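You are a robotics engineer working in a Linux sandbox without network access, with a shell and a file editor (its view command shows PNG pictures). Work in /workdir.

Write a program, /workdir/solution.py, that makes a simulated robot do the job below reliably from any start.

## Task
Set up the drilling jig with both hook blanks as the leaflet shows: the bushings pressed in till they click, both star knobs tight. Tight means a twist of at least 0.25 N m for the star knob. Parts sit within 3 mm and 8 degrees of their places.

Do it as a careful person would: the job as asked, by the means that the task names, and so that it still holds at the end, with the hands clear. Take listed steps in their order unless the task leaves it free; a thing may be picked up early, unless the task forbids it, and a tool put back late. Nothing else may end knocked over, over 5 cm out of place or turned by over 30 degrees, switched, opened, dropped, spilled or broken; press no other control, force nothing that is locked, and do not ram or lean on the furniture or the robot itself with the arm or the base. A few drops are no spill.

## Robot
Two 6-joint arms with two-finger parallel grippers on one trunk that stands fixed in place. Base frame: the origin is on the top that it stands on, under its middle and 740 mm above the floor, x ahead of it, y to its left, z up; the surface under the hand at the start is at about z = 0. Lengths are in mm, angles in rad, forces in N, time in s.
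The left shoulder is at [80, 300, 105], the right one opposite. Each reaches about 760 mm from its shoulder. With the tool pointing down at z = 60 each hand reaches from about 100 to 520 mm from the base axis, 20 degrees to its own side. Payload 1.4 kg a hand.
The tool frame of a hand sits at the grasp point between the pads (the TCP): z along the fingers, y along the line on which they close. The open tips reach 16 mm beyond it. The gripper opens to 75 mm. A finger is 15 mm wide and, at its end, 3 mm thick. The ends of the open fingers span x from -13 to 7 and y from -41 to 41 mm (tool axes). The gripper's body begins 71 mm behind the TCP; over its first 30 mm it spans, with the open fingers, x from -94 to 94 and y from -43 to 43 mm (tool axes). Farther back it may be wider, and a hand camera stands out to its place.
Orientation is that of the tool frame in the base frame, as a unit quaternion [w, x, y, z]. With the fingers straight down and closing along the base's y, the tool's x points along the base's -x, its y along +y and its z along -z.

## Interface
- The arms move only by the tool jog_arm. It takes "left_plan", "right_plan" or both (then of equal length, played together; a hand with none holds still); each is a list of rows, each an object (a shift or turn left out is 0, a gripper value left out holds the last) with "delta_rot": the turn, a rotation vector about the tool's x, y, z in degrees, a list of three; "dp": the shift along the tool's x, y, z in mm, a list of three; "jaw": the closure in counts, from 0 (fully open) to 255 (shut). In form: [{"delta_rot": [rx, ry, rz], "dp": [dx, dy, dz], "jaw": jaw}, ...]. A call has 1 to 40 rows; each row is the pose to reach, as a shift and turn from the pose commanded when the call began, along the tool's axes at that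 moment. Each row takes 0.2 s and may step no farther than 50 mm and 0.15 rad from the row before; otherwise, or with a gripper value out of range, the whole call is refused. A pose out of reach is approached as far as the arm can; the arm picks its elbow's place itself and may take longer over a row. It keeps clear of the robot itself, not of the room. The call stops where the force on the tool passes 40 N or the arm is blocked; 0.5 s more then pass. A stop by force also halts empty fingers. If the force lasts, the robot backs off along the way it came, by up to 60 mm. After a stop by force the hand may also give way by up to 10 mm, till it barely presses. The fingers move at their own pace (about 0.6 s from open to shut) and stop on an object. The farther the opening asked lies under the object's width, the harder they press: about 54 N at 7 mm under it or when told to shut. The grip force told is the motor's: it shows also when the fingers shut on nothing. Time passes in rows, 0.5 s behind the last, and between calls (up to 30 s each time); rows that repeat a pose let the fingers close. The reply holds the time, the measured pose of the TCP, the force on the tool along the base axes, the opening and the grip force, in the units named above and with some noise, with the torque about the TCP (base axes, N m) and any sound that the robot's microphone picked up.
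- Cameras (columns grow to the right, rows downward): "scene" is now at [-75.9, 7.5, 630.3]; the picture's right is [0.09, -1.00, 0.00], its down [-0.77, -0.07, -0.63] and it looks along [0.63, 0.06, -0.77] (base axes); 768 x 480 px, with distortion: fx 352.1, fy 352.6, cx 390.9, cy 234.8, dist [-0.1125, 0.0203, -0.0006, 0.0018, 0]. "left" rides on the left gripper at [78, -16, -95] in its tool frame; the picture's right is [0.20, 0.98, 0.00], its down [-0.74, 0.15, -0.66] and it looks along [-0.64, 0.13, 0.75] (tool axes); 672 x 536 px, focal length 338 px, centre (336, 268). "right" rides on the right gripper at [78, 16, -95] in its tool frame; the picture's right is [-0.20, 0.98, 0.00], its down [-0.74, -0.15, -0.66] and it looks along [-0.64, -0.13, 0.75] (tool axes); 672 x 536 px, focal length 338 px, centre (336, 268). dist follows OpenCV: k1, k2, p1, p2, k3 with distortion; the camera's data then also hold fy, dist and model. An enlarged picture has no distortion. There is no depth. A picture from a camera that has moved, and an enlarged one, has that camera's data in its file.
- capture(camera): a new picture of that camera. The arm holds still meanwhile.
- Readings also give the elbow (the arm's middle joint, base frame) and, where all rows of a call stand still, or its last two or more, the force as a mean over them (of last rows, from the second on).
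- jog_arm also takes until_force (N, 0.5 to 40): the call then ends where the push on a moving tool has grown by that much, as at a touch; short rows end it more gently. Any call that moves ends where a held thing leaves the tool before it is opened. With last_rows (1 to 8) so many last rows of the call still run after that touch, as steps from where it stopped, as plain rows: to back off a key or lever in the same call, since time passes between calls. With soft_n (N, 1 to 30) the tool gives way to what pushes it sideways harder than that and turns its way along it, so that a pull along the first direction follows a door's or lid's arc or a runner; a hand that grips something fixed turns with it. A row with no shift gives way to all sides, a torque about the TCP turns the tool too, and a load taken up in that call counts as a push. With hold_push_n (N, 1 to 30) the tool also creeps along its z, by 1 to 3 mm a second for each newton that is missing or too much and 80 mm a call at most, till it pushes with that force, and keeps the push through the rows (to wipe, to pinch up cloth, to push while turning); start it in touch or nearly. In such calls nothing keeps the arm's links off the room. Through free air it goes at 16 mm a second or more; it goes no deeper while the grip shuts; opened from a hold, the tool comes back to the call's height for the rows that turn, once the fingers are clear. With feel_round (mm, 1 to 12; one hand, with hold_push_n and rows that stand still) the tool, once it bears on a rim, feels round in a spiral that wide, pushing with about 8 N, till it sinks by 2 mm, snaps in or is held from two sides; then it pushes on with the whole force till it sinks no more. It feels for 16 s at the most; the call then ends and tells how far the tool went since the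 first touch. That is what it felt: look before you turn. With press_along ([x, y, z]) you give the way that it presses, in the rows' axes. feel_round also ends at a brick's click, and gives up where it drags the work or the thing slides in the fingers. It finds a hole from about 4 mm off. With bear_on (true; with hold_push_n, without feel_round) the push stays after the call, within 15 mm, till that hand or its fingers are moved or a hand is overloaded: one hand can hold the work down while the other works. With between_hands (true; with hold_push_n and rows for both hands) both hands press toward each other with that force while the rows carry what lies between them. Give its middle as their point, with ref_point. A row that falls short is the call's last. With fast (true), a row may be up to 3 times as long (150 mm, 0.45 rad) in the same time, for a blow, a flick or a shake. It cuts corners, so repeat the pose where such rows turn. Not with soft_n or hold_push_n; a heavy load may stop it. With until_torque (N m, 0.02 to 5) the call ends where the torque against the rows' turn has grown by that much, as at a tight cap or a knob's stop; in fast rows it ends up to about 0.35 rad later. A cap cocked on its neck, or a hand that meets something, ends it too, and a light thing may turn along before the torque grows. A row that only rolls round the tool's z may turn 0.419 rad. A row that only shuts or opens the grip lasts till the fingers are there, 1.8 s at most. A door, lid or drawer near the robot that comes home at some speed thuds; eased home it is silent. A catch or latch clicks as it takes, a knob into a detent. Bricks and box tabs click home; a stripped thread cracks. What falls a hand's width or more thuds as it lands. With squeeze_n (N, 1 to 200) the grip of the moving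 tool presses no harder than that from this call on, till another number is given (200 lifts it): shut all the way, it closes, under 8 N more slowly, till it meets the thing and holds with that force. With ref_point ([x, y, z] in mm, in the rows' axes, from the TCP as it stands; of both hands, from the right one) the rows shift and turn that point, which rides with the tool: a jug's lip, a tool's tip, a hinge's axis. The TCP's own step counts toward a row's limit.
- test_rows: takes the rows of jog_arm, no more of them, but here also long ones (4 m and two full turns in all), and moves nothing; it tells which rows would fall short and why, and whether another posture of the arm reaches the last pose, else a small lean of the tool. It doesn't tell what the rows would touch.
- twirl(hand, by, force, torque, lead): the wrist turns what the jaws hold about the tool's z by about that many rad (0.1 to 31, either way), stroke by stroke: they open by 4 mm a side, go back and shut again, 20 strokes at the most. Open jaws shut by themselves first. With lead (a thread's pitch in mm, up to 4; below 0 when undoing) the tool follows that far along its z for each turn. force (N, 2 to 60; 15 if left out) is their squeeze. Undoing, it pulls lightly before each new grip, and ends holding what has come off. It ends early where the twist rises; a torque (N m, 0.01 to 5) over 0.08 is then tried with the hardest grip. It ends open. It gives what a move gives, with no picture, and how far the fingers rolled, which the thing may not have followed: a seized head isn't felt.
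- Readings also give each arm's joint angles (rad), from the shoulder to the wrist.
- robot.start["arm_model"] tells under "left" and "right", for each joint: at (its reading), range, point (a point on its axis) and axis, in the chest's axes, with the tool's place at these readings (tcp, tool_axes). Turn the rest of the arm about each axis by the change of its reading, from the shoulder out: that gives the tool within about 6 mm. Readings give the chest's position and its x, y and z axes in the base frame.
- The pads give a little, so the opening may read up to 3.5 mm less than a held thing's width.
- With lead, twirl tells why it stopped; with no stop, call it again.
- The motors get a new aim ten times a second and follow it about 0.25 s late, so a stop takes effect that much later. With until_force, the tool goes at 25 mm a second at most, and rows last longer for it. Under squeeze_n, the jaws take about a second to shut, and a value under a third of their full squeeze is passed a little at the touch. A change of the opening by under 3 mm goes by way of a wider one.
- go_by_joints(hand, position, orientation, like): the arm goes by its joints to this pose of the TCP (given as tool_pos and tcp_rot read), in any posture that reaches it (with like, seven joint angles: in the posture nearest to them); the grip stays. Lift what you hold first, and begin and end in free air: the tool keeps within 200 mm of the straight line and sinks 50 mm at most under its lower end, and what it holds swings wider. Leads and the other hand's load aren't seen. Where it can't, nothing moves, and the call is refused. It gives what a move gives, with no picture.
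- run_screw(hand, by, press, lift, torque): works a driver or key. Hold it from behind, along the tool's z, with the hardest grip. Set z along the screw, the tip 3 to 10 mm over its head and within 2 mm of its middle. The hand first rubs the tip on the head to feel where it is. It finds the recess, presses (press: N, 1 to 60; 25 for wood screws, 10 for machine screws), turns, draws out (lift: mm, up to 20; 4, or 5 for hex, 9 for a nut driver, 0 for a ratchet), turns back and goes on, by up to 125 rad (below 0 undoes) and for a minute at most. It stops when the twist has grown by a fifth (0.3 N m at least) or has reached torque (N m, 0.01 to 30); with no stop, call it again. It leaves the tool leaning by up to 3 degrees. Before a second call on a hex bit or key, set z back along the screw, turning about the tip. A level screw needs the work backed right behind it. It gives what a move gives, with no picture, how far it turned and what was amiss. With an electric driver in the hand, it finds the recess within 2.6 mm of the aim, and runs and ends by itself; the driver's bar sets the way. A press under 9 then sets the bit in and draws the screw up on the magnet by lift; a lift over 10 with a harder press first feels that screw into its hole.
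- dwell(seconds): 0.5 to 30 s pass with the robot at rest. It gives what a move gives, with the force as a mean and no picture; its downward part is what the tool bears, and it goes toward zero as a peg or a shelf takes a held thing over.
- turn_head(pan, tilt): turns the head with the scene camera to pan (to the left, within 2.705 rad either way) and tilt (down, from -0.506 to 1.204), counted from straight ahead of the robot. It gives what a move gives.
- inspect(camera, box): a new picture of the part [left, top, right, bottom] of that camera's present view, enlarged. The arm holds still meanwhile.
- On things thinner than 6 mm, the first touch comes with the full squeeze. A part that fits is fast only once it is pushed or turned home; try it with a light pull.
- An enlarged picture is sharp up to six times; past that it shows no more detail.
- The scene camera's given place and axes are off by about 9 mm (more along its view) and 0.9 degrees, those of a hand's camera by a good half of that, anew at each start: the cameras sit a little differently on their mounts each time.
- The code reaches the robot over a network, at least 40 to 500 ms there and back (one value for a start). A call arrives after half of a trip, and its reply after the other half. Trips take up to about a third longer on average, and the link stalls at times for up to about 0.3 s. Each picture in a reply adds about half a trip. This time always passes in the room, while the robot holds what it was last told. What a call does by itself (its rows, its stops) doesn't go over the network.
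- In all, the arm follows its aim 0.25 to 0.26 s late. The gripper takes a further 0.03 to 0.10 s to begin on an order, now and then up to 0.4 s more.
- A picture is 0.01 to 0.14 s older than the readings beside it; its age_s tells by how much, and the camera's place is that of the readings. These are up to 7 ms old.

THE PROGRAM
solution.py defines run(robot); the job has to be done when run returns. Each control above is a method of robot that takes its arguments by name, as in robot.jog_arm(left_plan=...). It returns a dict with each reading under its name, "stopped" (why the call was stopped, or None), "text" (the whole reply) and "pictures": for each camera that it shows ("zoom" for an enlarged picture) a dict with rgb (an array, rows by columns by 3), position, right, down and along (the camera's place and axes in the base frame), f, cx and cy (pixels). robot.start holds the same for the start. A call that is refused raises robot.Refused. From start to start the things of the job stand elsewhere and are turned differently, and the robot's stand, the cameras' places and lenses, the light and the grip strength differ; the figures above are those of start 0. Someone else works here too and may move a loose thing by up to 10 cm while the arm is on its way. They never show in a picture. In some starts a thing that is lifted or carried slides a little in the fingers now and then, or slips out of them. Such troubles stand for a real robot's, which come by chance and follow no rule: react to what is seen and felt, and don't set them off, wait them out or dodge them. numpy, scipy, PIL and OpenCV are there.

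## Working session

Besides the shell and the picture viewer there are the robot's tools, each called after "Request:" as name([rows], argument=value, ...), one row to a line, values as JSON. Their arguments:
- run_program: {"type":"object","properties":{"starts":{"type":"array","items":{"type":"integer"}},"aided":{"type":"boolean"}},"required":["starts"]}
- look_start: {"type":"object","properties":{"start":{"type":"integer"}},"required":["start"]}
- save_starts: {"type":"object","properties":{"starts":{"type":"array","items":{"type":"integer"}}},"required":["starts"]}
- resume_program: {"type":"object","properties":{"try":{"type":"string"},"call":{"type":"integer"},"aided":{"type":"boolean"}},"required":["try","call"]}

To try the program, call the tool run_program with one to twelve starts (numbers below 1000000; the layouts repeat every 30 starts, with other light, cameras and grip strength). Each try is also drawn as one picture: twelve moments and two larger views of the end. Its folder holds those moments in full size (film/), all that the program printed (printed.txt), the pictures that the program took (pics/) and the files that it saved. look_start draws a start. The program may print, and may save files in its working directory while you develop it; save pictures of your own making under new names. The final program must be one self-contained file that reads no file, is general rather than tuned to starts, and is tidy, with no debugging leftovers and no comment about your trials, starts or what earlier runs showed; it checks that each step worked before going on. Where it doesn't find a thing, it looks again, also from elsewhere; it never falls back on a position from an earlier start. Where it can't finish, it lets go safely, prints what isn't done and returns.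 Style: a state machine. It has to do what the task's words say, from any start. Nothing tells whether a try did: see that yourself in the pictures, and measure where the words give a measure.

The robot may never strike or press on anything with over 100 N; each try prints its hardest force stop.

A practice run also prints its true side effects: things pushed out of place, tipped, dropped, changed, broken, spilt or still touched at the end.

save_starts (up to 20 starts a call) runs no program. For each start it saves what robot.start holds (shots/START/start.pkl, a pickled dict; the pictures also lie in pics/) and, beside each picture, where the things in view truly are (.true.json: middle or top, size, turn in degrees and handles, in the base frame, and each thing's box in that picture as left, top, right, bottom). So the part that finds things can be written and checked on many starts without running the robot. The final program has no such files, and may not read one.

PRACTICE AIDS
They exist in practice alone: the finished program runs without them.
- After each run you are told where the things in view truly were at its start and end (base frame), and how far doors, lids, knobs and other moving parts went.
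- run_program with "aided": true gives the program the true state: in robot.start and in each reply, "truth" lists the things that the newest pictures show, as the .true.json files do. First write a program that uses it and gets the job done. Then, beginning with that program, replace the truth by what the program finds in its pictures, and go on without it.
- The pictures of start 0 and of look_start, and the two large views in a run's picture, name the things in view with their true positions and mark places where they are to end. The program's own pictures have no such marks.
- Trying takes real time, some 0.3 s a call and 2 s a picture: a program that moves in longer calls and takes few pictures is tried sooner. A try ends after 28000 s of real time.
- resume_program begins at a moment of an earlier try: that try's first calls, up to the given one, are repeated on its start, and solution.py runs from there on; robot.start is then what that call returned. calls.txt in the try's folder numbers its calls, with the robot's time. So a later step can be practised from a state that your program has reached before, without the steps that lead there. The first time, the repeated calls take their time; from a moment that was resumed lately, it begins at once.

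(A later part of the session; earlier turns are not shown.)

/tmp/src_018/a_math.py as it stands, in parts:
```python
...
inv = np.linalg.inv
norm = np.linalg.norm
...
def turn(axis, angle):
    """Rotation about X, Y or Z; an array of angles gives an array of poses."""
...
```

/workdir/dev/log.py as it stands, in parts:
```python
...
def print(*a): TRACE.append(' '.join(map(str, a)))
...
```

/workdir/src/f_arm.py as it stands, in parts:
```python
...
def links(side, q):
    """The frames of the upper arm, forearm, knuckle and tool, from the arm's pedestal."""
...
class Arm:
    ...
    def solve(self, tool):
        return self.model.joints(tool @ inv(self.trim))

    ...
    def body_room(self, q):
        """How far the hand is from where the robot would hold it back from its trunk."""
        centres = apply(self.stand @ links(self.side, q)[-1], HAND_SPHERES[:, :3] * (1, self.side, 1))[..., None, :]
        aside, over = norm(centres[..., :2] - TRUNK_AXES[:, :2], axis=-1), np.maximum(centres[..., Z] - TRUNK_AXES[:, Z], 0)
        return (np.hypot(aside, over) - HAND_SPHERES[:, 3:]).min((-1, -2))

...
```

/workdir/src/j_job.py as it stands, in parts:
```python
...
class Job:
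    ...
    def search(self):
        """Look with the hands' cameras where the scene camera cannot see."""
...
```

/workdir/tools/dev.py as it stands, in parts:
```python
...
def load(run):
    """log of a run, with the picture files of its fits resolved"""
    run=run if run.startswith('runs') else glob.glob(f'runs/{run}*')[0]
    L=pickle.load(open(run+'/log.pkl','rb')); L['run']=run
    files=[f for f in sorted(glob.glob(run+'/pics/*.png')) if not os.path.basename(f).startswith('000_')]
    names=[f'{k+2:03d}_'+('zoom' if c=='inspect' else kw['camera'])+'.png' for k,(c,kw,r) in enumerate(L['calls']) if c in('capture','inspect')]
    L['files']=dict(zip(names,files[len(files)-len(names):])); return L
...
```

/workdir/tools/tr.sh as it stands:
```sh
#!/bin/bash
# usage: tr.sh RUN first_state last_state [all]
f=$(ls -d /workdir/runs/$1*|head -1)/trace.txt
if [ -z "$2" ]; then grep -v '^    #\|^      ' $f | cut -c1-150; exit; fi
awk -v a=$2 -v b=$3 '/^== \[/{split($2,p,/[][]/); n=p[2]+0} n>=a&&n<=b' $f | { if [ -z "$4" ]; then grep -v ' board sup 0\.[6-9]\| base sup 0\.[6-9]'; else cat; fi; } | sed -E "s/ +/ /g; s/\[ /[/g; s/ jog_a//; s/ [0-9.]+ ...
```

Request:
run_program(starts=[0,8,4,2,1,3])

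```text
start 0: the program ran to its end; ended at 118 s after 574 calls; force stops 0; side effects: none; picture: runs/022_start0/film.png
truly, at the start (base frame, mm): red nest plate middle [308.0, 248.0, 23.0], turned 0.0 degrees; guide bar middle [308.0, -132.0, 24.0], turned 0.0 degrees; hook blank middle [148.0, 134.0, 16.0], turned -14.0 degrees; hook blank middle [379.0, 426.0, 10.0], turned -16.0 degrees; drill bushing middle [318.0, -278.0, 20.0], turned 8.0 degrees; star knob middle [158.0, -303.0, 13.0], turned 145.0 degrees; drill bushing middle [415.0, 9.0, 20.0], turned -135.0 degrees; star knob middle [426.0, -50.0, 24.0], turned -115.0 degrees; jig base middle [323.0, 48.0, 41.0], turned -90.0 degrees; jig build board middle [308.0, 48.0, 11.0], turned -90.0 degrees; drilling jig leaflet middle [577.0, 6.0, 133.0], turned -88.0 degrees
truly, at the end (base frame, mm): red nest plate middle [308.0, 248.0, 23.0], turned 0.0 degrees; guide bar middle [308.0, -132.0, 24.0], turned 0.0 degrees; hook blank middle [148.0, 134.0, 16.0], turned -14.0 degrees; hook blank middle [379.0, 426.0, 10.0], turned -16.0 degrees; drill bushing middle [318.0, -278.0, 20.0], turned 8.0 degrees; star knob middle [158.0, -303.0, 13.0], turned 145.0 degrees; drill bushing middle [415.0, 9.0, 20.0], turned -135.0 degrees; star knob middle [426.0, -50.0, 24.0], turned -115.0 degrees; jig base middle [323.0, 48.0, 41.0], turned -90.0 degrees; jig build board middle [308.0, 48.0, 11.0], turned -90.0 degrees; drilling jig leaflet middle [577.0, 6.0, 133.0], turned -88.0 degrees
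every row is in reach
574 360.19442534446716

start 8: the program ran to its end; ended at 83 s after 644 calls; force stops 0; side effects: none; picture: runs/022_start8/film.png
truly, at the start (base frame, mm): red nest plate middle [358.0, 248.0, 23.0], turned 0.0 degrees; guide bar middle [358.0, -132.0, 24.0], turned 0.0 degrees; hook blank middle [234.0, 337.0, 21.0], turned -18.0 degrees; hook blank middle [342.0, 359.0, 21.0], turned -129.0 degrees; drill bushing middle [259.0, -257.0, 20.0], turned 53.0 degrees; star knob middle [325.0, -287.0, 24.0], turned -103.0 degrees; drill bushing middle [200.0, -232.0, 9.0], turned 67.0 degrees; star knob middle [212.0, -45.0, 13.0], turned 136.0 degrees; jig base middle [373.0, 48.0, 41.0], turned -90.0 degrees; jig build board middle [358.0, 48.0, 11.0], turned -90.0 degrees; drilling jig leaflet middle [624.0, 65.0, 133.0], turned -91.0 degrees
truly, at the end (base frame, mm): red nest plate middle [358.0, 248.0, 23.0], turned 0.0 degrees; guide bar middle [358.0, -132.0, 24.0], turned 0.0 degrees; hook blank middle [234.0, 337.0, 21.0], turned -18.0 degrees; hook blank middle [342.0, 359.0, 21.0], turned -129.0 degrees; drill bushing middle [259.0, -257.0, 20.0], turned 53.0 degrees; star knob middle [325.0, -287.0, 24.0], turned -103.0 degrees; drill bushing middle [200.0, -232.0, 9.0], turned 67.0 degrees; star knob middle [212.0, -45.0, 13.0], turned 136.0 degrees; jig base middle [373.0, 48.0, 41.0], turned -90.0 degrees; jig build board middle [358.0, 48.0, 11.0], turned -90.0 degrees; drilling jig leaflet middle [624.0, 65.0, 133.0], turned -91.0 degrees
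left hand would fall short: row 6, 7, 8, 9, 10, 11, 12, 13, 14, 15, 16, 17, 18, 19, 20, 21, 22, 23, 24, 25, 26, 27, 28 (row 6: joint 4 at its end (1 is at the shoulder); short by 101.0 mm and 4.887 ra
644 360.0450642108917

start 4: the program ran to its end; ended at 173 s after 553 calls; force stops 0; side effects: none; picture: runs/022_start4/film.png
truly, at the start (base frame, mm): red nest plate middle [358.0, 248.0, 23.0], turned 0.0 degrees; guide bar middle [358.0, -132.0, 24.0], turned 0.0 degrees; hook blank middle [292.0, 412.0, 16.0], turned 25.0 degrees; hook blank middle [412.0, 364.0, 21.0], turned -68.0 degrees; drill bushing middle [287.0, -279.0, 20.0], turned 34.0 degrees; star knob middle [439.0, -188.0, 24.0], turned -145.0 degrees; drill bushing middle [303.0, -322.0, 9.0], turned -136.0 degrees; star knob middle [344.0, -248.0, 24.0], turned -8.0 degrees; jig base middle [373.0, 48.0, 41.0], turned -90.0 degrees; jig build board middle [358.0, 48.0, 11.0], turned -90.0 degrees; drilling jig leaflet middle [630.0, -41.0, 133.0], turned -91.0 degrees
truly, at the end (base frame, mm): red nest plate middle [358.0, 248.0, 23.0], turned 0.0 degrees; guide bar middle [358.0, -132.0, 24.0], turned 0.0 degrees; hook blank middle [292.0, 412.0, 16.0], turned 25.0 degrees; hook blank middle [412.0, 364.0, 21.0], turned -68.0 degrees; drill bushing middle [287.0, -279.0, 20.0], turned 34.0 degrees; star knob middle [439.0, -188.0, 24.0], turned -145.0 degrees; drill bushing middle [303.0, -322.0, 9.0], turned -136.0 degrees; star knob middle [344.0, -248.0, 24.0], turned -8.0 degrees; jig base middle [373.0, 48.0, 41.0], turned -90.0 degrees; jig build board middle [358.0, 48.0, 11.0], turned -90.0 degrees; drilling jig leaflet middle [630.0, -41.0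, 133.0], turned -91.0 degrees
left hand would fall short: row 24, 25, 26, 27, 28 (row 24: the arm would meet the robot's body; short by 3.0 mm and 0.0 rad; no clear posture reaches the last pose from here; it does with the tool tu
553 361.5833921432495

start 2: the program ran to its end; ended at 126 s after 618 calls; force stops 0; side effects: none; picture: runs/022_start2/film.png
truly, at the start (base frame, mm): red nest plate middle [258.0, 98.0, 23.0], turned 0.0 degrees; guide bar middle [258.0, -282.0, 24.0], turned 0.0 degrees; hook blank middle [217.0, 269.0, 10.0], turned -8.0 degrees; hook blank middle [380.0, -13.0, 21.0], turned -125.0 degrees; drill bushing middle [367.0, -133.0, 20.0], turned 62.0 degrees; star knob middle [215.0, -476.0, 19.0], turned 3.0 degrees; drill bushing middle [164.0, -232.0, 20.0], turned 177.0 degrees; star knob middle [322.0, -465.0, 13.0], turned 59.0 degrees; drilling jig leaflet middle [528.0, -102.0, 133.0], turned -90.0 degrees; jig base middle [273.0, -102.0, 41.0], turned -90.0 degrees; jig build board middle [258.0, -102.0, 11.0], turned -90.0 degrees
truly, at the end (base frame, mm): red nest plate middle [258.0, 98.0, 23.0], turned 0.0 degrees; guide bar middle [258.0, -282.0, 24.0], turned 0.0 degrees; hook blank middle [217.0, 269.0, 10.0], turned -8.0 degrees; hook blank middle [380.0, -13.0, 21.0], turned -125.0 degrees; drill bushing middle [367.0, -133.0, 20.0], turned 62.0 degrees; star knob middle [215.0, -476.0, 19.0], turned 3.0 degrees; drill bushing middle [164.0, -232.0, 20.0], turned 177.0 degrees; star knob middle [322.0, -465.0, 13.0], turned 59.0 degrees; drilling jig leaflet middle [528.0, -102.0, 133.0], turned -90.0 degrees; jig base middle [273.0, -102.0, 41.0], turned -90.0 degrees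; jig build board middle [258.0, -102.0, 11.0], turned -90.0 degrees
every row is in reach
618 360.5415725708008

start 1: the program ran to its end; ended at 157 s after 557 calls; force stops 0; side effects: none; picture: runs/022_start1/film.png
truly, at the start (base frame, mm): red nest plate middle [358.0, 248.0, 23.0], turned 0.0 degrees; guide bar middle [358.0, -132.0, 24.0], turned 0.0 degrees; hook blank middle [404.0, 429.0, 10.0], turned 66.0 degrees; hook blank middle [444.0, 322.0, 21.0], turned 16.0 degrees; drill bushing middle [215.0, -322.0, 9.0], turned -46.0 degrees; star knob middle [195.0, -126.0, 13.0], turned -27.0 degrees; drill bushing middle [475.0, -324.0, 9.0], turned 14.0 degrees; star knob middle [210.0, -49.0, 16.0], turned -69.0 degrees; jig base middle [373.0, 48.0, 41.0], turned -90.0 degrees; jig build board middle [358.0, 48.0, 11.0], turned -90.0 degrees; drilling jig leaflet middle [623.0, 36.0, 133.0], turned -90.0 degrees
truly, at the end (base frame, mm): red nest plate middle [358.0, 248.0, 23.0], turned 0.0 degrees; guide bar middle [358.0, -132.0, 24.0], turned 0.0 degrees; hook blank middle [404.0, 429.0, 10.0], turned 66.0 degrees; hook blank middle [444.0, 322.0, 21.0], turned 16.0 degrees; drill bushing middle [215.0, -322.0, 9.0], turned -46.0 degrees; star knob middle [195.0, -126.0, 13.0], turned -27.0 degrees; drill bushing middle [475.0, -324.0, 9.0], turned 14.0 degrees; star knob middle [210.0, -49.0, 16.0], turned -69.0 degrees; jig base middle [373.0, 48.0, 41.0], turned -90.0 degrees; jig build board middle [358.0, 48.0, 11.0], turned -90.0 degrees; drilling jig leaflet middle [623.0, 36.0, 133.0], turned -90.0 degrees
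every row is in reach
557 360.05028772354126

start 3: the program ran to its end; ended at 218 s after 478 calls; force stops 0; side effects: none; picture: runs/022_start3/film.png
truly, at the start (base frame, mm): red nest plate middle [308.0, 198.0, 23.0], turned 0.0 degrees; guide bar middle [308.0, -182.0, 24.0], turned 0.0 degrees; hook blank middle [156.0, 192.0, 15.0], turned -87.0 degrees; hook blank middle [337.0, 305.0, 21.0], turned -77.0 degrees; drill bushing middle [143.0, -244.0, 9.0], turned -121.0 degrees; star knob middle [247.0, -253.0, 24.0], turned 150.0 degrees; drill bushing middle [424.0, 46.0, 20.0], turned -10.0 degrees; star knob middle [328.0, -335.0, 24.0], turned -132.0 degrees; drilling jig leaflet middle [572.0, -119.0, 133.0], turned -89.0 degrees; jig base middle [323.0, -2.0, 41.0], turned -90.0 degrees; jig build board middle [308.0, -2.0, 11.0], turned -90.0 degrees
truly, at the end (base frame, mm): red nest plate middle [308.0, 198.0, 23.0], turned 0.0 degrees; guide bar middle [308.0, -182.0, 24.0], turned 0.0 degrees; hook blank middle [156.0, 192.0, 15.0], turned -87.0 degrees; hook blank middle [337.0, 305.0, 21.0], turned -77.0 degrees; drill bushing middle [143.0, -244.0, 9.0], turned -121.0 degrees; star knob middle [247.0, -253.0, 24.0], turned 150.0 degrees; drill bushing middle [424.0, 46.0, 20.0], turned -10.0 degrees; star knob middle [328.0, -335.0, 24.0], turned -132.0 degrees; drilling jig leaflet middle [572.0, -119.0, 133.0], turned -89.0 degrees; jig base middle [323.0, -2.0, 41.0], turned -90.0 degrees; jig build board middle [308.0, -2.0, 11.0], turned -90.0 degrees
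left hand would fall short: row 20, 21, 22, 23, 24, 25, 26, 27, 28 (row 20: the arm would meet the robot's body; short by 4.0 mm and 0.0 rad; no clear posture reaches the last pose from here)
478 360.4860157966614
```

```bash
cd /workdir && cat > tools/selfdata.py <<'E'
exec(open('/workdir/tools/dev.py').read())
import re
B=[];F=[];cnt=Counter()
for r in sorted(glob.glob('runs/022*/map.pkl')):
    for qs,jaw,text in pickle.load(open(r,'rb')):
        if 'every row' in text: cnt['free']+=1; F+= [(q,jaw) for q in qs[::3]]+[(qs[-1],jaw)]; continue
        m=re.search(r'\(row (\d+): ([^;]*); short by ([\d.]+) mm and ([\d.]+)',text)
        if not m: cnt['?']+=1; continue
        row,why,short=int(m[1]),m[2],float(m[3])
        if row<=10: cnt['early '+why[:20]]+=1; continue
        k=row-10
        F+=[(q,jaw) for q in qs[:k][::-1][::3]]
        cnt[why[:20]]+=1
        if 'body' in why and short<=6 and float(m[4])<.02: f=min(short/5,1); B.append((qs[k]*(1-f)+qs[k-1]*f,jaw,short))
print(cnt,len(B),len(F))
qb=np.array([b[0] for b in B]); jb=np.array([b[1] for b in B]); qf=np.array([f[0] for f in F]); jf=np.array([f[1] for f in F])
arm=Arm(None,'left',1)
E
cat > /tmp/a.py <<'E'
exec(open('/workdir/tools/selfdata.py').read())
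rb=arm.body_room(qb); rf=arm.body_room(qf)
print(np.percentile(rb,[0,5,25,50,75,90,95,99,100]),np.percentile(rf,[0,.1,1,5]))
print(np.histogram(rb,np.arange(-10,75,5)))
print(Counter(b[2] for b in B))
for j in (0,255): print(j,np.percentile(rb[jb==j],[5,25,50,75,90]))
T=arm.stand@links(1,qb)[-1]
for i in np.flatnonzero(rb>8)[:40]: print(T[i,:3,3].round(),T[i,:3,2],T[i,:3,0],qb[i],jb[i],round(rb[i]))
E
OMP_NUM_THREADS=1 python /tmp/a.py
```

```text
Counter({'free': 1739, 'the arm would meet t': 805, 'early the arm would meet t': 566, 'early joint 4 at its end (': 309, 'early joint 6 at its end (': 5}) 627 16161
[-21.28  -6.07   5.79  13.41  21.45  29.54  35.46  43.64  62.01] [-24.35 -19.59  -8.65   5.5 ]
(array([ 23,  35,  63, 100, 116,  93,  79,  42,  25,  14,  14,   2,   0,   2,   2,   0]), array([-10,  -5,   0,   5,  10,  15,  20,  25,  30,  35,  40,  45,  50,  55,  60,  65,  70]))
Counter({4.0: 178, 5.0: 164, 6.0: 159, 3.0: 126})
0 [-7.36  5.27 12.57 21.7  29.54]
255 [-4.27  7.16 13.7  21.11 29.19]
[ 55. 460.  22.] [ 0.01 -0.11 -0.99] [-1.    0.02 -0.01] [-1.36 -0.24  2.46  1.03  1.54 -1.38] 0 31
[146. 204.  86.] [ 0.01 -0.28 -0.96] [-0.94 -0.34  0.09] [ 0.27 -0.59  2.44  1.21  1.3   0.64] 255 13
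[ 37. 160.  70.] [-0.04  0.13 -0.99] [-1.   -0.    0.04] [ 1.4  -0.37  2.36  1.29  1.55  1.4 ] 0 19
[191. 456.  68.] [ 0.54  0.16 -0.83] [-0.41 -0.81 -0.42] [-1.22 -0.47  2.47  0.76  1.1  -0.13] 255 14
[ 73. 129.  41.] [ 0.19 -0.21 -0.96] [-0.97  0.1  -0.21] [ 1.4  -0.57  2.56  0.91  1.72  1.26] 0 32
[125. 237. 117.] [-0.05  0.03 -1.  ] [-0.23  0.97  0.04] [ 0.93 -0.51  2.24  1.46  1.55 -0.41] 0 20
[105. 180.  59.] [ 0.38  0.47 -0.79] [-0.9  -0.02 -0.44] [ 1.47 -0.08  2.27  1.45  2.02  1.72] 255 25
[ 35. 164. 124.] [-0.51 -0.55 -0.66] [-0.84  0.49  0.23] [ 0.6  -0.57  2.5   1.37  0.73  0.1 ] 255 11
[ 89. 206.  83.] [ 0.18  0.24 -0.95] [-0.8  0.6  0. ] [ 1.37 -0.34  2.31  1.38  1.8   0.75] 255 13
[162. 168. 164.] [ 0.5  -0.65 -0.57] [ 0.16  0.72 -0.68] [ 1.35 -1.16  2.46  0.93  1.92 -0.34] 255 16
[ 77. 185.  88.] [-0.45 -0.09 -0.89] [-0.72  0.62  0.3 ] [ 0.8  -0.25  2.33  1.34  1.18  0.09] 255 20
[130. 229. 124.] [-0.04 -0.1  -0.99] [-1.   -0.03  0.04] [ 0.42 -0.56  2.24  1.45  1.46  0.45] 0 25
[-46. 230.  63.] [ 0.2  -0.02 -0.98] [0.89 0.42 0.17] [ 2.69 -0.2   2.3   1.21  1.67 -0.01] 255 24
[137. 231.  66.] [-0.09  0.15 -0.98] [-0.81  0.56  0.17] [ 0.75 -0.29  2.36  1.25  1.62  0.14] 255 16
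[112. 154. 109.] [ 0.55 -0.21 -0.81] [0.45 0.89 0.07] [ 1.95 -0.42  2.36  1.21  2.2  -0.11] 255 37
[111. 219.  81.] [-0.07  0.39 -0.92] [-0.38  0.84  0.39] [ 1.16 -0.11  2.26  1.4   1.66  0.01] 0 18
[-42. 254.  48.] [ 0.02  0.15 -0.99] [0.72 0.68 0.12] [ 2.5  -0.32  2.43  1.13  1.46  0.11] 0 11
[149. 237. 118.] [-0.12  0.04 -0.99] [-0.8  -0.6   0.07] [ 0.29 -0.44  2.21  1.49  1.57  0.93] 0 26
[-12. 185. 152.] [-0.26 -0.56 -0.79] [ 0.62  0.52 -0.58] [ 2.46 -0.96  2.31  1.18  1.84  0.01] 0 13
[-25. 238.  54.] [ 0.53  0.26 -0.81] [0.28 0.85 0.45] [2.49 0.17 2.21 1.38 1.69 0.53] 0 27
[108. 162.  76.] [ 0.32  0.34 -0.89] [0.51 0.73 0.46] [ 1.69  0.02  2.19  1.33  1.85 -0.45] 255 13
[219. 161.  50.] [ 0.52 -0.46 -0.72] [-0.68  0.28 -0.68] [ 0.63 -0.83  2.77  0.44  1.51  0.18] 0 23
[151. 367. 114.] [-0.28  0.54 -0.79] [-0.96 -0.21  0.2 ] [ 0.07 -0.22  2.26  1.49  2.11  0.34] 0 29
[204. 296.  97.] [ 0.39 -0.17 -0.91] [ 0.    0.98 -0.18] [ 0.24 -0.94  2.5   1.15  1.5  -1.28] 255 11
[ 45. 194.  82.] [-0.14 -0.12 -0.98] [-0.4   0.91 -0.05] [ 1.37 -0.6   2.42  1.24  1.41  0.22] 255 9
[ 26. 194.  85.] [-0.04  0.14 -0.99] [-0.76  0.63  0.12] [ 1.53 -0.4   2.33  1.35  1.53  0.83] 255 12
[ 92. 153.  68.] [-0.42  0.07 -0.91] [-0.91 -0.01  0.42] [ 0.84 -0.05  2.27  1.28  1.3   0.79] 0 40
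[ 85. 180.  56.] [ 0.39  0.14 -0.91] [-0.79  0.57 -0.25] [ 1.61 -0.32  2.39  1.24  1.97  1.06] 255 19
[183. 200.  38.] [-0.41 -0.82 -0.4 ] [-0.91  0.34  0.23] [-0.09  0.45  2.27  1.29  0.68 -0.73] 255 8
[118. 459. 131.] [ 0.09  0.55 -0.83] [-0.45 -0.72 -0.52] [-1.   -0.78  2.34  1.03  1.8   0.01] 255 14
[ 40. 415.  88.] [ 0.74 -0.04 -0.67] [ 0.57 -0.5   0.66] [-2.43  0.15  2.25  1.47  1.11 -0.01] 0 23
[ 46. 126.  65.] [-0.06 -0.63 -0.78] [ 0.98  0.11 -0.17] [ 2.12 -1.03  2.76  0.79  1.85 -0.93] 255 18
[118. 225.  70.] [-0.23  0.28 -0.93] [-0.13  0.94  0.32] [ 1.01 -0.14  2.3   1.35  1.53 -0.39] 0 12
[ 70. 169.  73.] [-0.11 -0.05 -0.99] [ 0.39  0.92 -0.09] [ 1.5  -0.43  2.36  1.17  1.45 -0.47] 0 17
[250. 260.  92.] [ 0.5   0.   -0.86] [-0.71  0.56 -0.42] [ 0.44 -0.62  2.43  0.85  1.79 -0.21] 0 12
[142. 229.  80.] [-0.35  0.23 -0.91] [0.46 0.89 0.05] [ 0.89 -0.16  2.25  1.47  1.45 -1.17] 255 16
[135. 122.  99.] [ 0.6  -0.28 -0.75] [-0.09  0.91 -0.41] [ 1.7  -0.46  2.39  0.95  2.26  0.26] 0 12
[ 31. 437.  83.] [-0.29  0.06 -0.95] [-0.71 -0.68  0.17] [-1.25 -0.4   2.37  1.2   1.87 -0.51] 0 30
[ 61. 457.  68.] [-0.57  0.24 -0.79] [-0.74 -0.56  0.37] [-0.83 -0.13  2.41  1.13  2.19 -0.22] 0 36
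[-21. 212.  73.] [ 0.13 -0.03 -0.99] [0.66 0.75 0.06] [ 2.42 -0.34  2.33  1.23  1.68  0.13] 255 22
```

```bash
cd /workdir && cat > /tmp/a.py <<'E'
exec(open('/workdir/tools/selfdata.py').read())
from scipy.optimize import least_squares
def frames(q):
    sh,el,kn,tool=[arm.stand@T for T in links(1,q)]
    sw=arm.stand@turn(Z,-q[:,0])
    return dict(base=np.broadcast_to(np.eye(4),tool.shape),swing=sw,upper=sh,fore=el,knuckle=kn,tool=tool)
rng=np.random.default_rng(0)
sel=rng.choice(len(qf),6000,replace=False)
FB,FF=frames(qb),frames(qf[sel])
PAIRS=[('tool','base'),('tool','swing'),('tool','upper'),('knuckle','base'),('knuckle','upper')]
REL={p:(inv(FB[p[1]])@FB[p[0]],inv(FF[p[1]])@FF[p[0]]) for p in PAIRS}
def d(T,x): 
    v=T[:,:3,:3]@x[:3]+T[:,:3,3]-x[3:6]; n=norm(v,axis=1); u=v/n[:,None]
    return n-x[6],np.c_[np.einsum('ni,nij->nj',u,T[:,:3,:3]),-u,-np.ones(len(n))]
def fit(p,x,live):
    TB,TF=REL[p]; TB=TB[live]
    for s in (12,8,5,3,2,1.5):
        for it in range(6):
            r,J=d(TB,x); w=1/(1+(r/s)**2)**2
            rf,Jf=d(TF,x); v=rf<-1
            H=J.T@(w[:,None]*J)+.3*Jf[v].T@Jf[v]+.02*np.eye(7); g=J.T@(w*r)+.3*Jf[v].T@(rf[v]+1)
            x=x-np.linalg.solve(H,g)
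    r=d(TB,x)[0]; rf=d(TF,x)[0]
    return x,np.sum(np.abs(r)<2.5),np.sum(rf<-3)
live=np.ones(len(qb),bool); out=[]
for n in range(9):
    best=[]
    for p in PAIRS:
        for t in range(14):
            a=rng.normal(size=3)*(45,15,45)+((-10,0,-80) if p[0]=='tool' else (0,0,-40))
            b={'base':[(60,300,rng.uniform(0,150)),(0,0,rng.uniform(0,200))][int(rng.random()<.25)],'swing':(0,0,0),'upper':(0,0,rng.uniform(0,200))}[p[1]]
            x=np.r_[a,b,0.]; x[6]=np.percentile(d(REL[p][1],x)[0],.5)
            x,k,v=fit(p,x,live); best.append((k-v,k,v,p,x))
    _,k,v,p,x=max(best,key=lambda b:b[0]); out.append((p,x))
    live&=np.abs(d(REL[p][0],x)[0])>=2.5; print(p,x.round(),k,v,live.sum(),flush=True)
E
OMP_NUM_THREADS=1 timeout 550 python /tmp/a.py
```

```text
Counter({'free': 1739, 'the arm would meet t': 805, 'early the arm would meet t': 566, 'early joint 4 at its end (': 309, 'early joint 6 at its end (': 5}) 627 16161
('knuckle', 'upper') [ -0.  -6.  -0.  -0.   2. 264. 252.] 627 0 0
('tool', 'base') [  18.  -12. -147.   30.    2.  185.   39.] 0 0 0
('tool', 'base') [-60.   8. -87.  45. 303.  26. 159.] 0 0 0
('tool', 'base') [-24.  14. -50.  58. 302.  76. 115.] 0 0 0
('tool', 'base') [-19. -21. -67.  -3. -11.  43. 110.] 0 0 0
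('tool', 'base') [ 20.  14. -72.  54. 304.  80.  90.] 0 0 0
('tool', 'base') [-33.  19. -22.  54. 300.  60. 112.] 0 0 0
('tool', 'base') [ 88. -23. -68.  59. 299.  31.  78.] 0 0 0
('tool', 'base') [ 59.  27. -18.  31.  13.  72.  18.] 0 0 0
```

```bash
cd /workdir && sed -i 's/return x,np.sum(np.abs(r)<2.5),np.sum(rf<-3)/return x,np.sum(np.abs(r)<2.5)*(np.median(rf)>15),np.sum(rf<-3)/' /tmp/a.py && OMP_NUM_THREADS=1 timeout 550 python /tmp/a.py
```

```text
Counter({'free': 1739, 'the arm would meet t': 805, 'early the arm would meet t': 566, 'early joint 4 at its end (': 309, 'early joint 6 at its end (': 5}) 627 16161
('tool', 'swing') [  82.   -2. -102.   19.   20.   24.   57.] 59 3 568
('tool', 'swing') [-41.  -2. -61. -26. -11.  -9. 156.] 44 5 524
('tool', 'upper') [ -36.   -2. -165.  170.   -1.   62.    8.] 59 4 465
('tool', 'swing') [  94.  -20. -106.    4.   -2.   -7.   72.] 38 1 427
('tool', 'base') [ 85. -19. -87.  64. 299. 122.  60.] 19 3 408
('tool', 'base') [-44.  -0. -62.  55. 302.  89. 137.] 14 2 394
('tool', 'base') [-13. -32. -66.  61. 300.  98. 103.] 19 2 375
('tool', 'base') [ -35.    5. -126.  -19.   34.  138.   99.] 10 0 365
('tool', 'swing') [  46.  -27. -129.   45.  -14.   38.   51.] 8 0 357
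```

```bash
cd /workdir && cat tools/state.py; tools/tr.sh 020_start13 | sed -n 14,70p | cut -c1-130; python - <<'E'
import json
for s in range(20):
    t=json.load(open(f'shots/{s}/pics/000_scene.true.json'))['things']
    print(s,[(x['name'][:6] if 'name' in x else x, [round(v) for v in (x.get('middle') or x.get('top'))[:2]]) for x in t if any(k in x['name'] for k in ('blank','knob','bushing'))])
E
```

```text
# exec it; job=at('016_start0',33) -> the Job as it stood at that state (no robot)
import glob,sys,json,os
exec(''.join(open(f).read() for f in sorted(glob.glob('/workdir/src/*.py'))+['/workdir/dev/log.py']))
class NoRobot:
    Refused=RuntimeError
    start={}
def at(run,k):
    L=pickle.load(open(glob.glob(f'/workdir/runs/{run}*')[0]+'/log.pkl','rb'))
    n,name,frozen,readings=L['states'][k]
    fresh=Job(NoRobot()); link=fresh.link; link.readings=dict(readings); job=thaw(frozen,{},link)
    for a,b in [(job,fresh),(job.sight,fresh.sight),(job.world,fresh.world),*zip(job.arms,fresh.arms),*zip(job.world.seats,fresh.world.seats)]:
        for k,v in b.__dict__.items(): a.__dict__.setdefault(k,v)
    NOW['job']=job
    return job
== [8] call 41 t94 CHOOSE nest plate 
== [9] call 41 t94 APPROACH left blank left lean 11 skew 0 pinch (-6, -8, 4.5) 1 final True
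== [10] call 44 t98 GRASP left blank left lean 10 skew 0 pinch (-6, -8, 4.5) 1 final True
== [11] call 52 t106 CARRY left blank 
== [12] call 54 t111 INSERT left blank 
   misfit [1.5 7.6]
   misfit [1.8 2.2]
   misfit [2.2 1.1]
   misfit [2.1 2.5]
== [13] call 66 t133 CHECK left blank 
   misfit [0.3 1. ]
== [14] call 68 t133 CHOOSE left blank 
== [15] call 68 t133 APPROACH right blank left lean -7 skew 0 pinch (25, 0, 4.5) 1 final False
== [16] call 71 t138 GRASP right blank left lean -7 skew 0 pinch (25, 0, 4.5) 1 final False
grasp: the left arm fell short
== [17] call 74 t143 RECOVER right blank 
== [18] call 76 t145 SURVEY right blank 
== [19] call 80 t151 CHOOSE right blank 
== [20] call 80 t151 APPROACH right blank left lean -15 skew 0 pinch (25, 0, 4.5) 1 final False
== [21] call 83 t172 GRASP right blank left lean -15 skew 0 pinch (25, 0, 4.5) 1 final False
grasp: the left arm fell short
== [22] call 86 t177 RECOVER right blank 
== [23] call 88 t180 SURVEY right blank 
== [24] call 92 t185 CHOOSE right blank 
== [25] call 92 t185 APPROACH right blank left lean -7 skew 0 pinch (25, 0, 4.5) 1 final False
== [26] call 95 t208 GRASP right blank left lean -8 skew 0 pinch (25, 0, 4.5) 1 final False
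grasp: the left arm fell short
== [27] call 98 t214 RECOVER right blank 
== [28] call 100 t216 SURVEY right blank 
== [29] call 104 t222 CHOOSE right blank 
== [30] call 104 t222 APPROACH right blank left lean -37 skew -15 pinch (25, 0, 4.5) 1 final False
== [31] call 107 t244 APPROACH right blank left lean -23 skew 0 pinch (0, -4.5, 0) 0 final False
== [32] call 110 t250 APPROACH right blank left lean -37 skew -15 pinch (25, 0, 4.5) 1 final False
approach: the left arm fell short
== [33] call 111 t253 RECOVER right blank 
== [34] call 113 t256 SURVEY right blank 
== [35] call 117 t261 CHOOSE right blank 
== [36] call 117 t261 APPROACH right blank left lean -7 skew 0 pinch (25, 0, 4.5) 1 final False
== [37] call 120 t283 APPROACH right blank left lean -22 skew 0 pinch (0, -4.5, 0) 0 final False
== [38] call 123 t289 APPROACH right blank left lean -15 skew 0 pinch (25, 0, 4.5) 1 final False
== [39] call 126 t294 GRASP right blank left lean -15 skew 0 pinch (25, 0, 4.5) 1 final False
grasp: the left arm fell short
== [40] call 129 t299 RECOVER right blank 
== [41] call 131 t301 SURVEY right blank 
== [42] call 135 t307 CHOOSE right blank 
== [43] call 135 t307 APPROACH right blank left lean -37 skew -15 pinch (25, 0, 4.5) 1 final False
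== [44] call 138 t328 APPROACH right blank left lean -22 skew 0 pinch (0, -4.5, 0) 0 final False
== [45] call 141 t334 APPROACH right blank left lean -37 skew -15 pinch (25, 0, 4.5) 1 final False
approach: the left arm fell short
== [46] call 142 t338 RECOVER right blank 
== [47] call 144 t340 SURVEY right blank 
== [48] call 148 t346 CHOOSE right blank 
== [49] call 148 t346 APPROACH right blank left lean -7 skew 0 pinch (25, 0, 4.5) 1 final False
== [50] call 151 t369 GRASP right blank left lean -7 skew 0 pinch (25, 0, 4.5) 1 final False
grasp: the left arm fell short
== [51] call 154 t374 RECOVER right blank 
== [52] call 156 t376 SURVEY right blank Traceback (most recent call last):
  File "<stdin>", line 4, in <module>
TypeError: 'NoneType' object is not subscriptable
```

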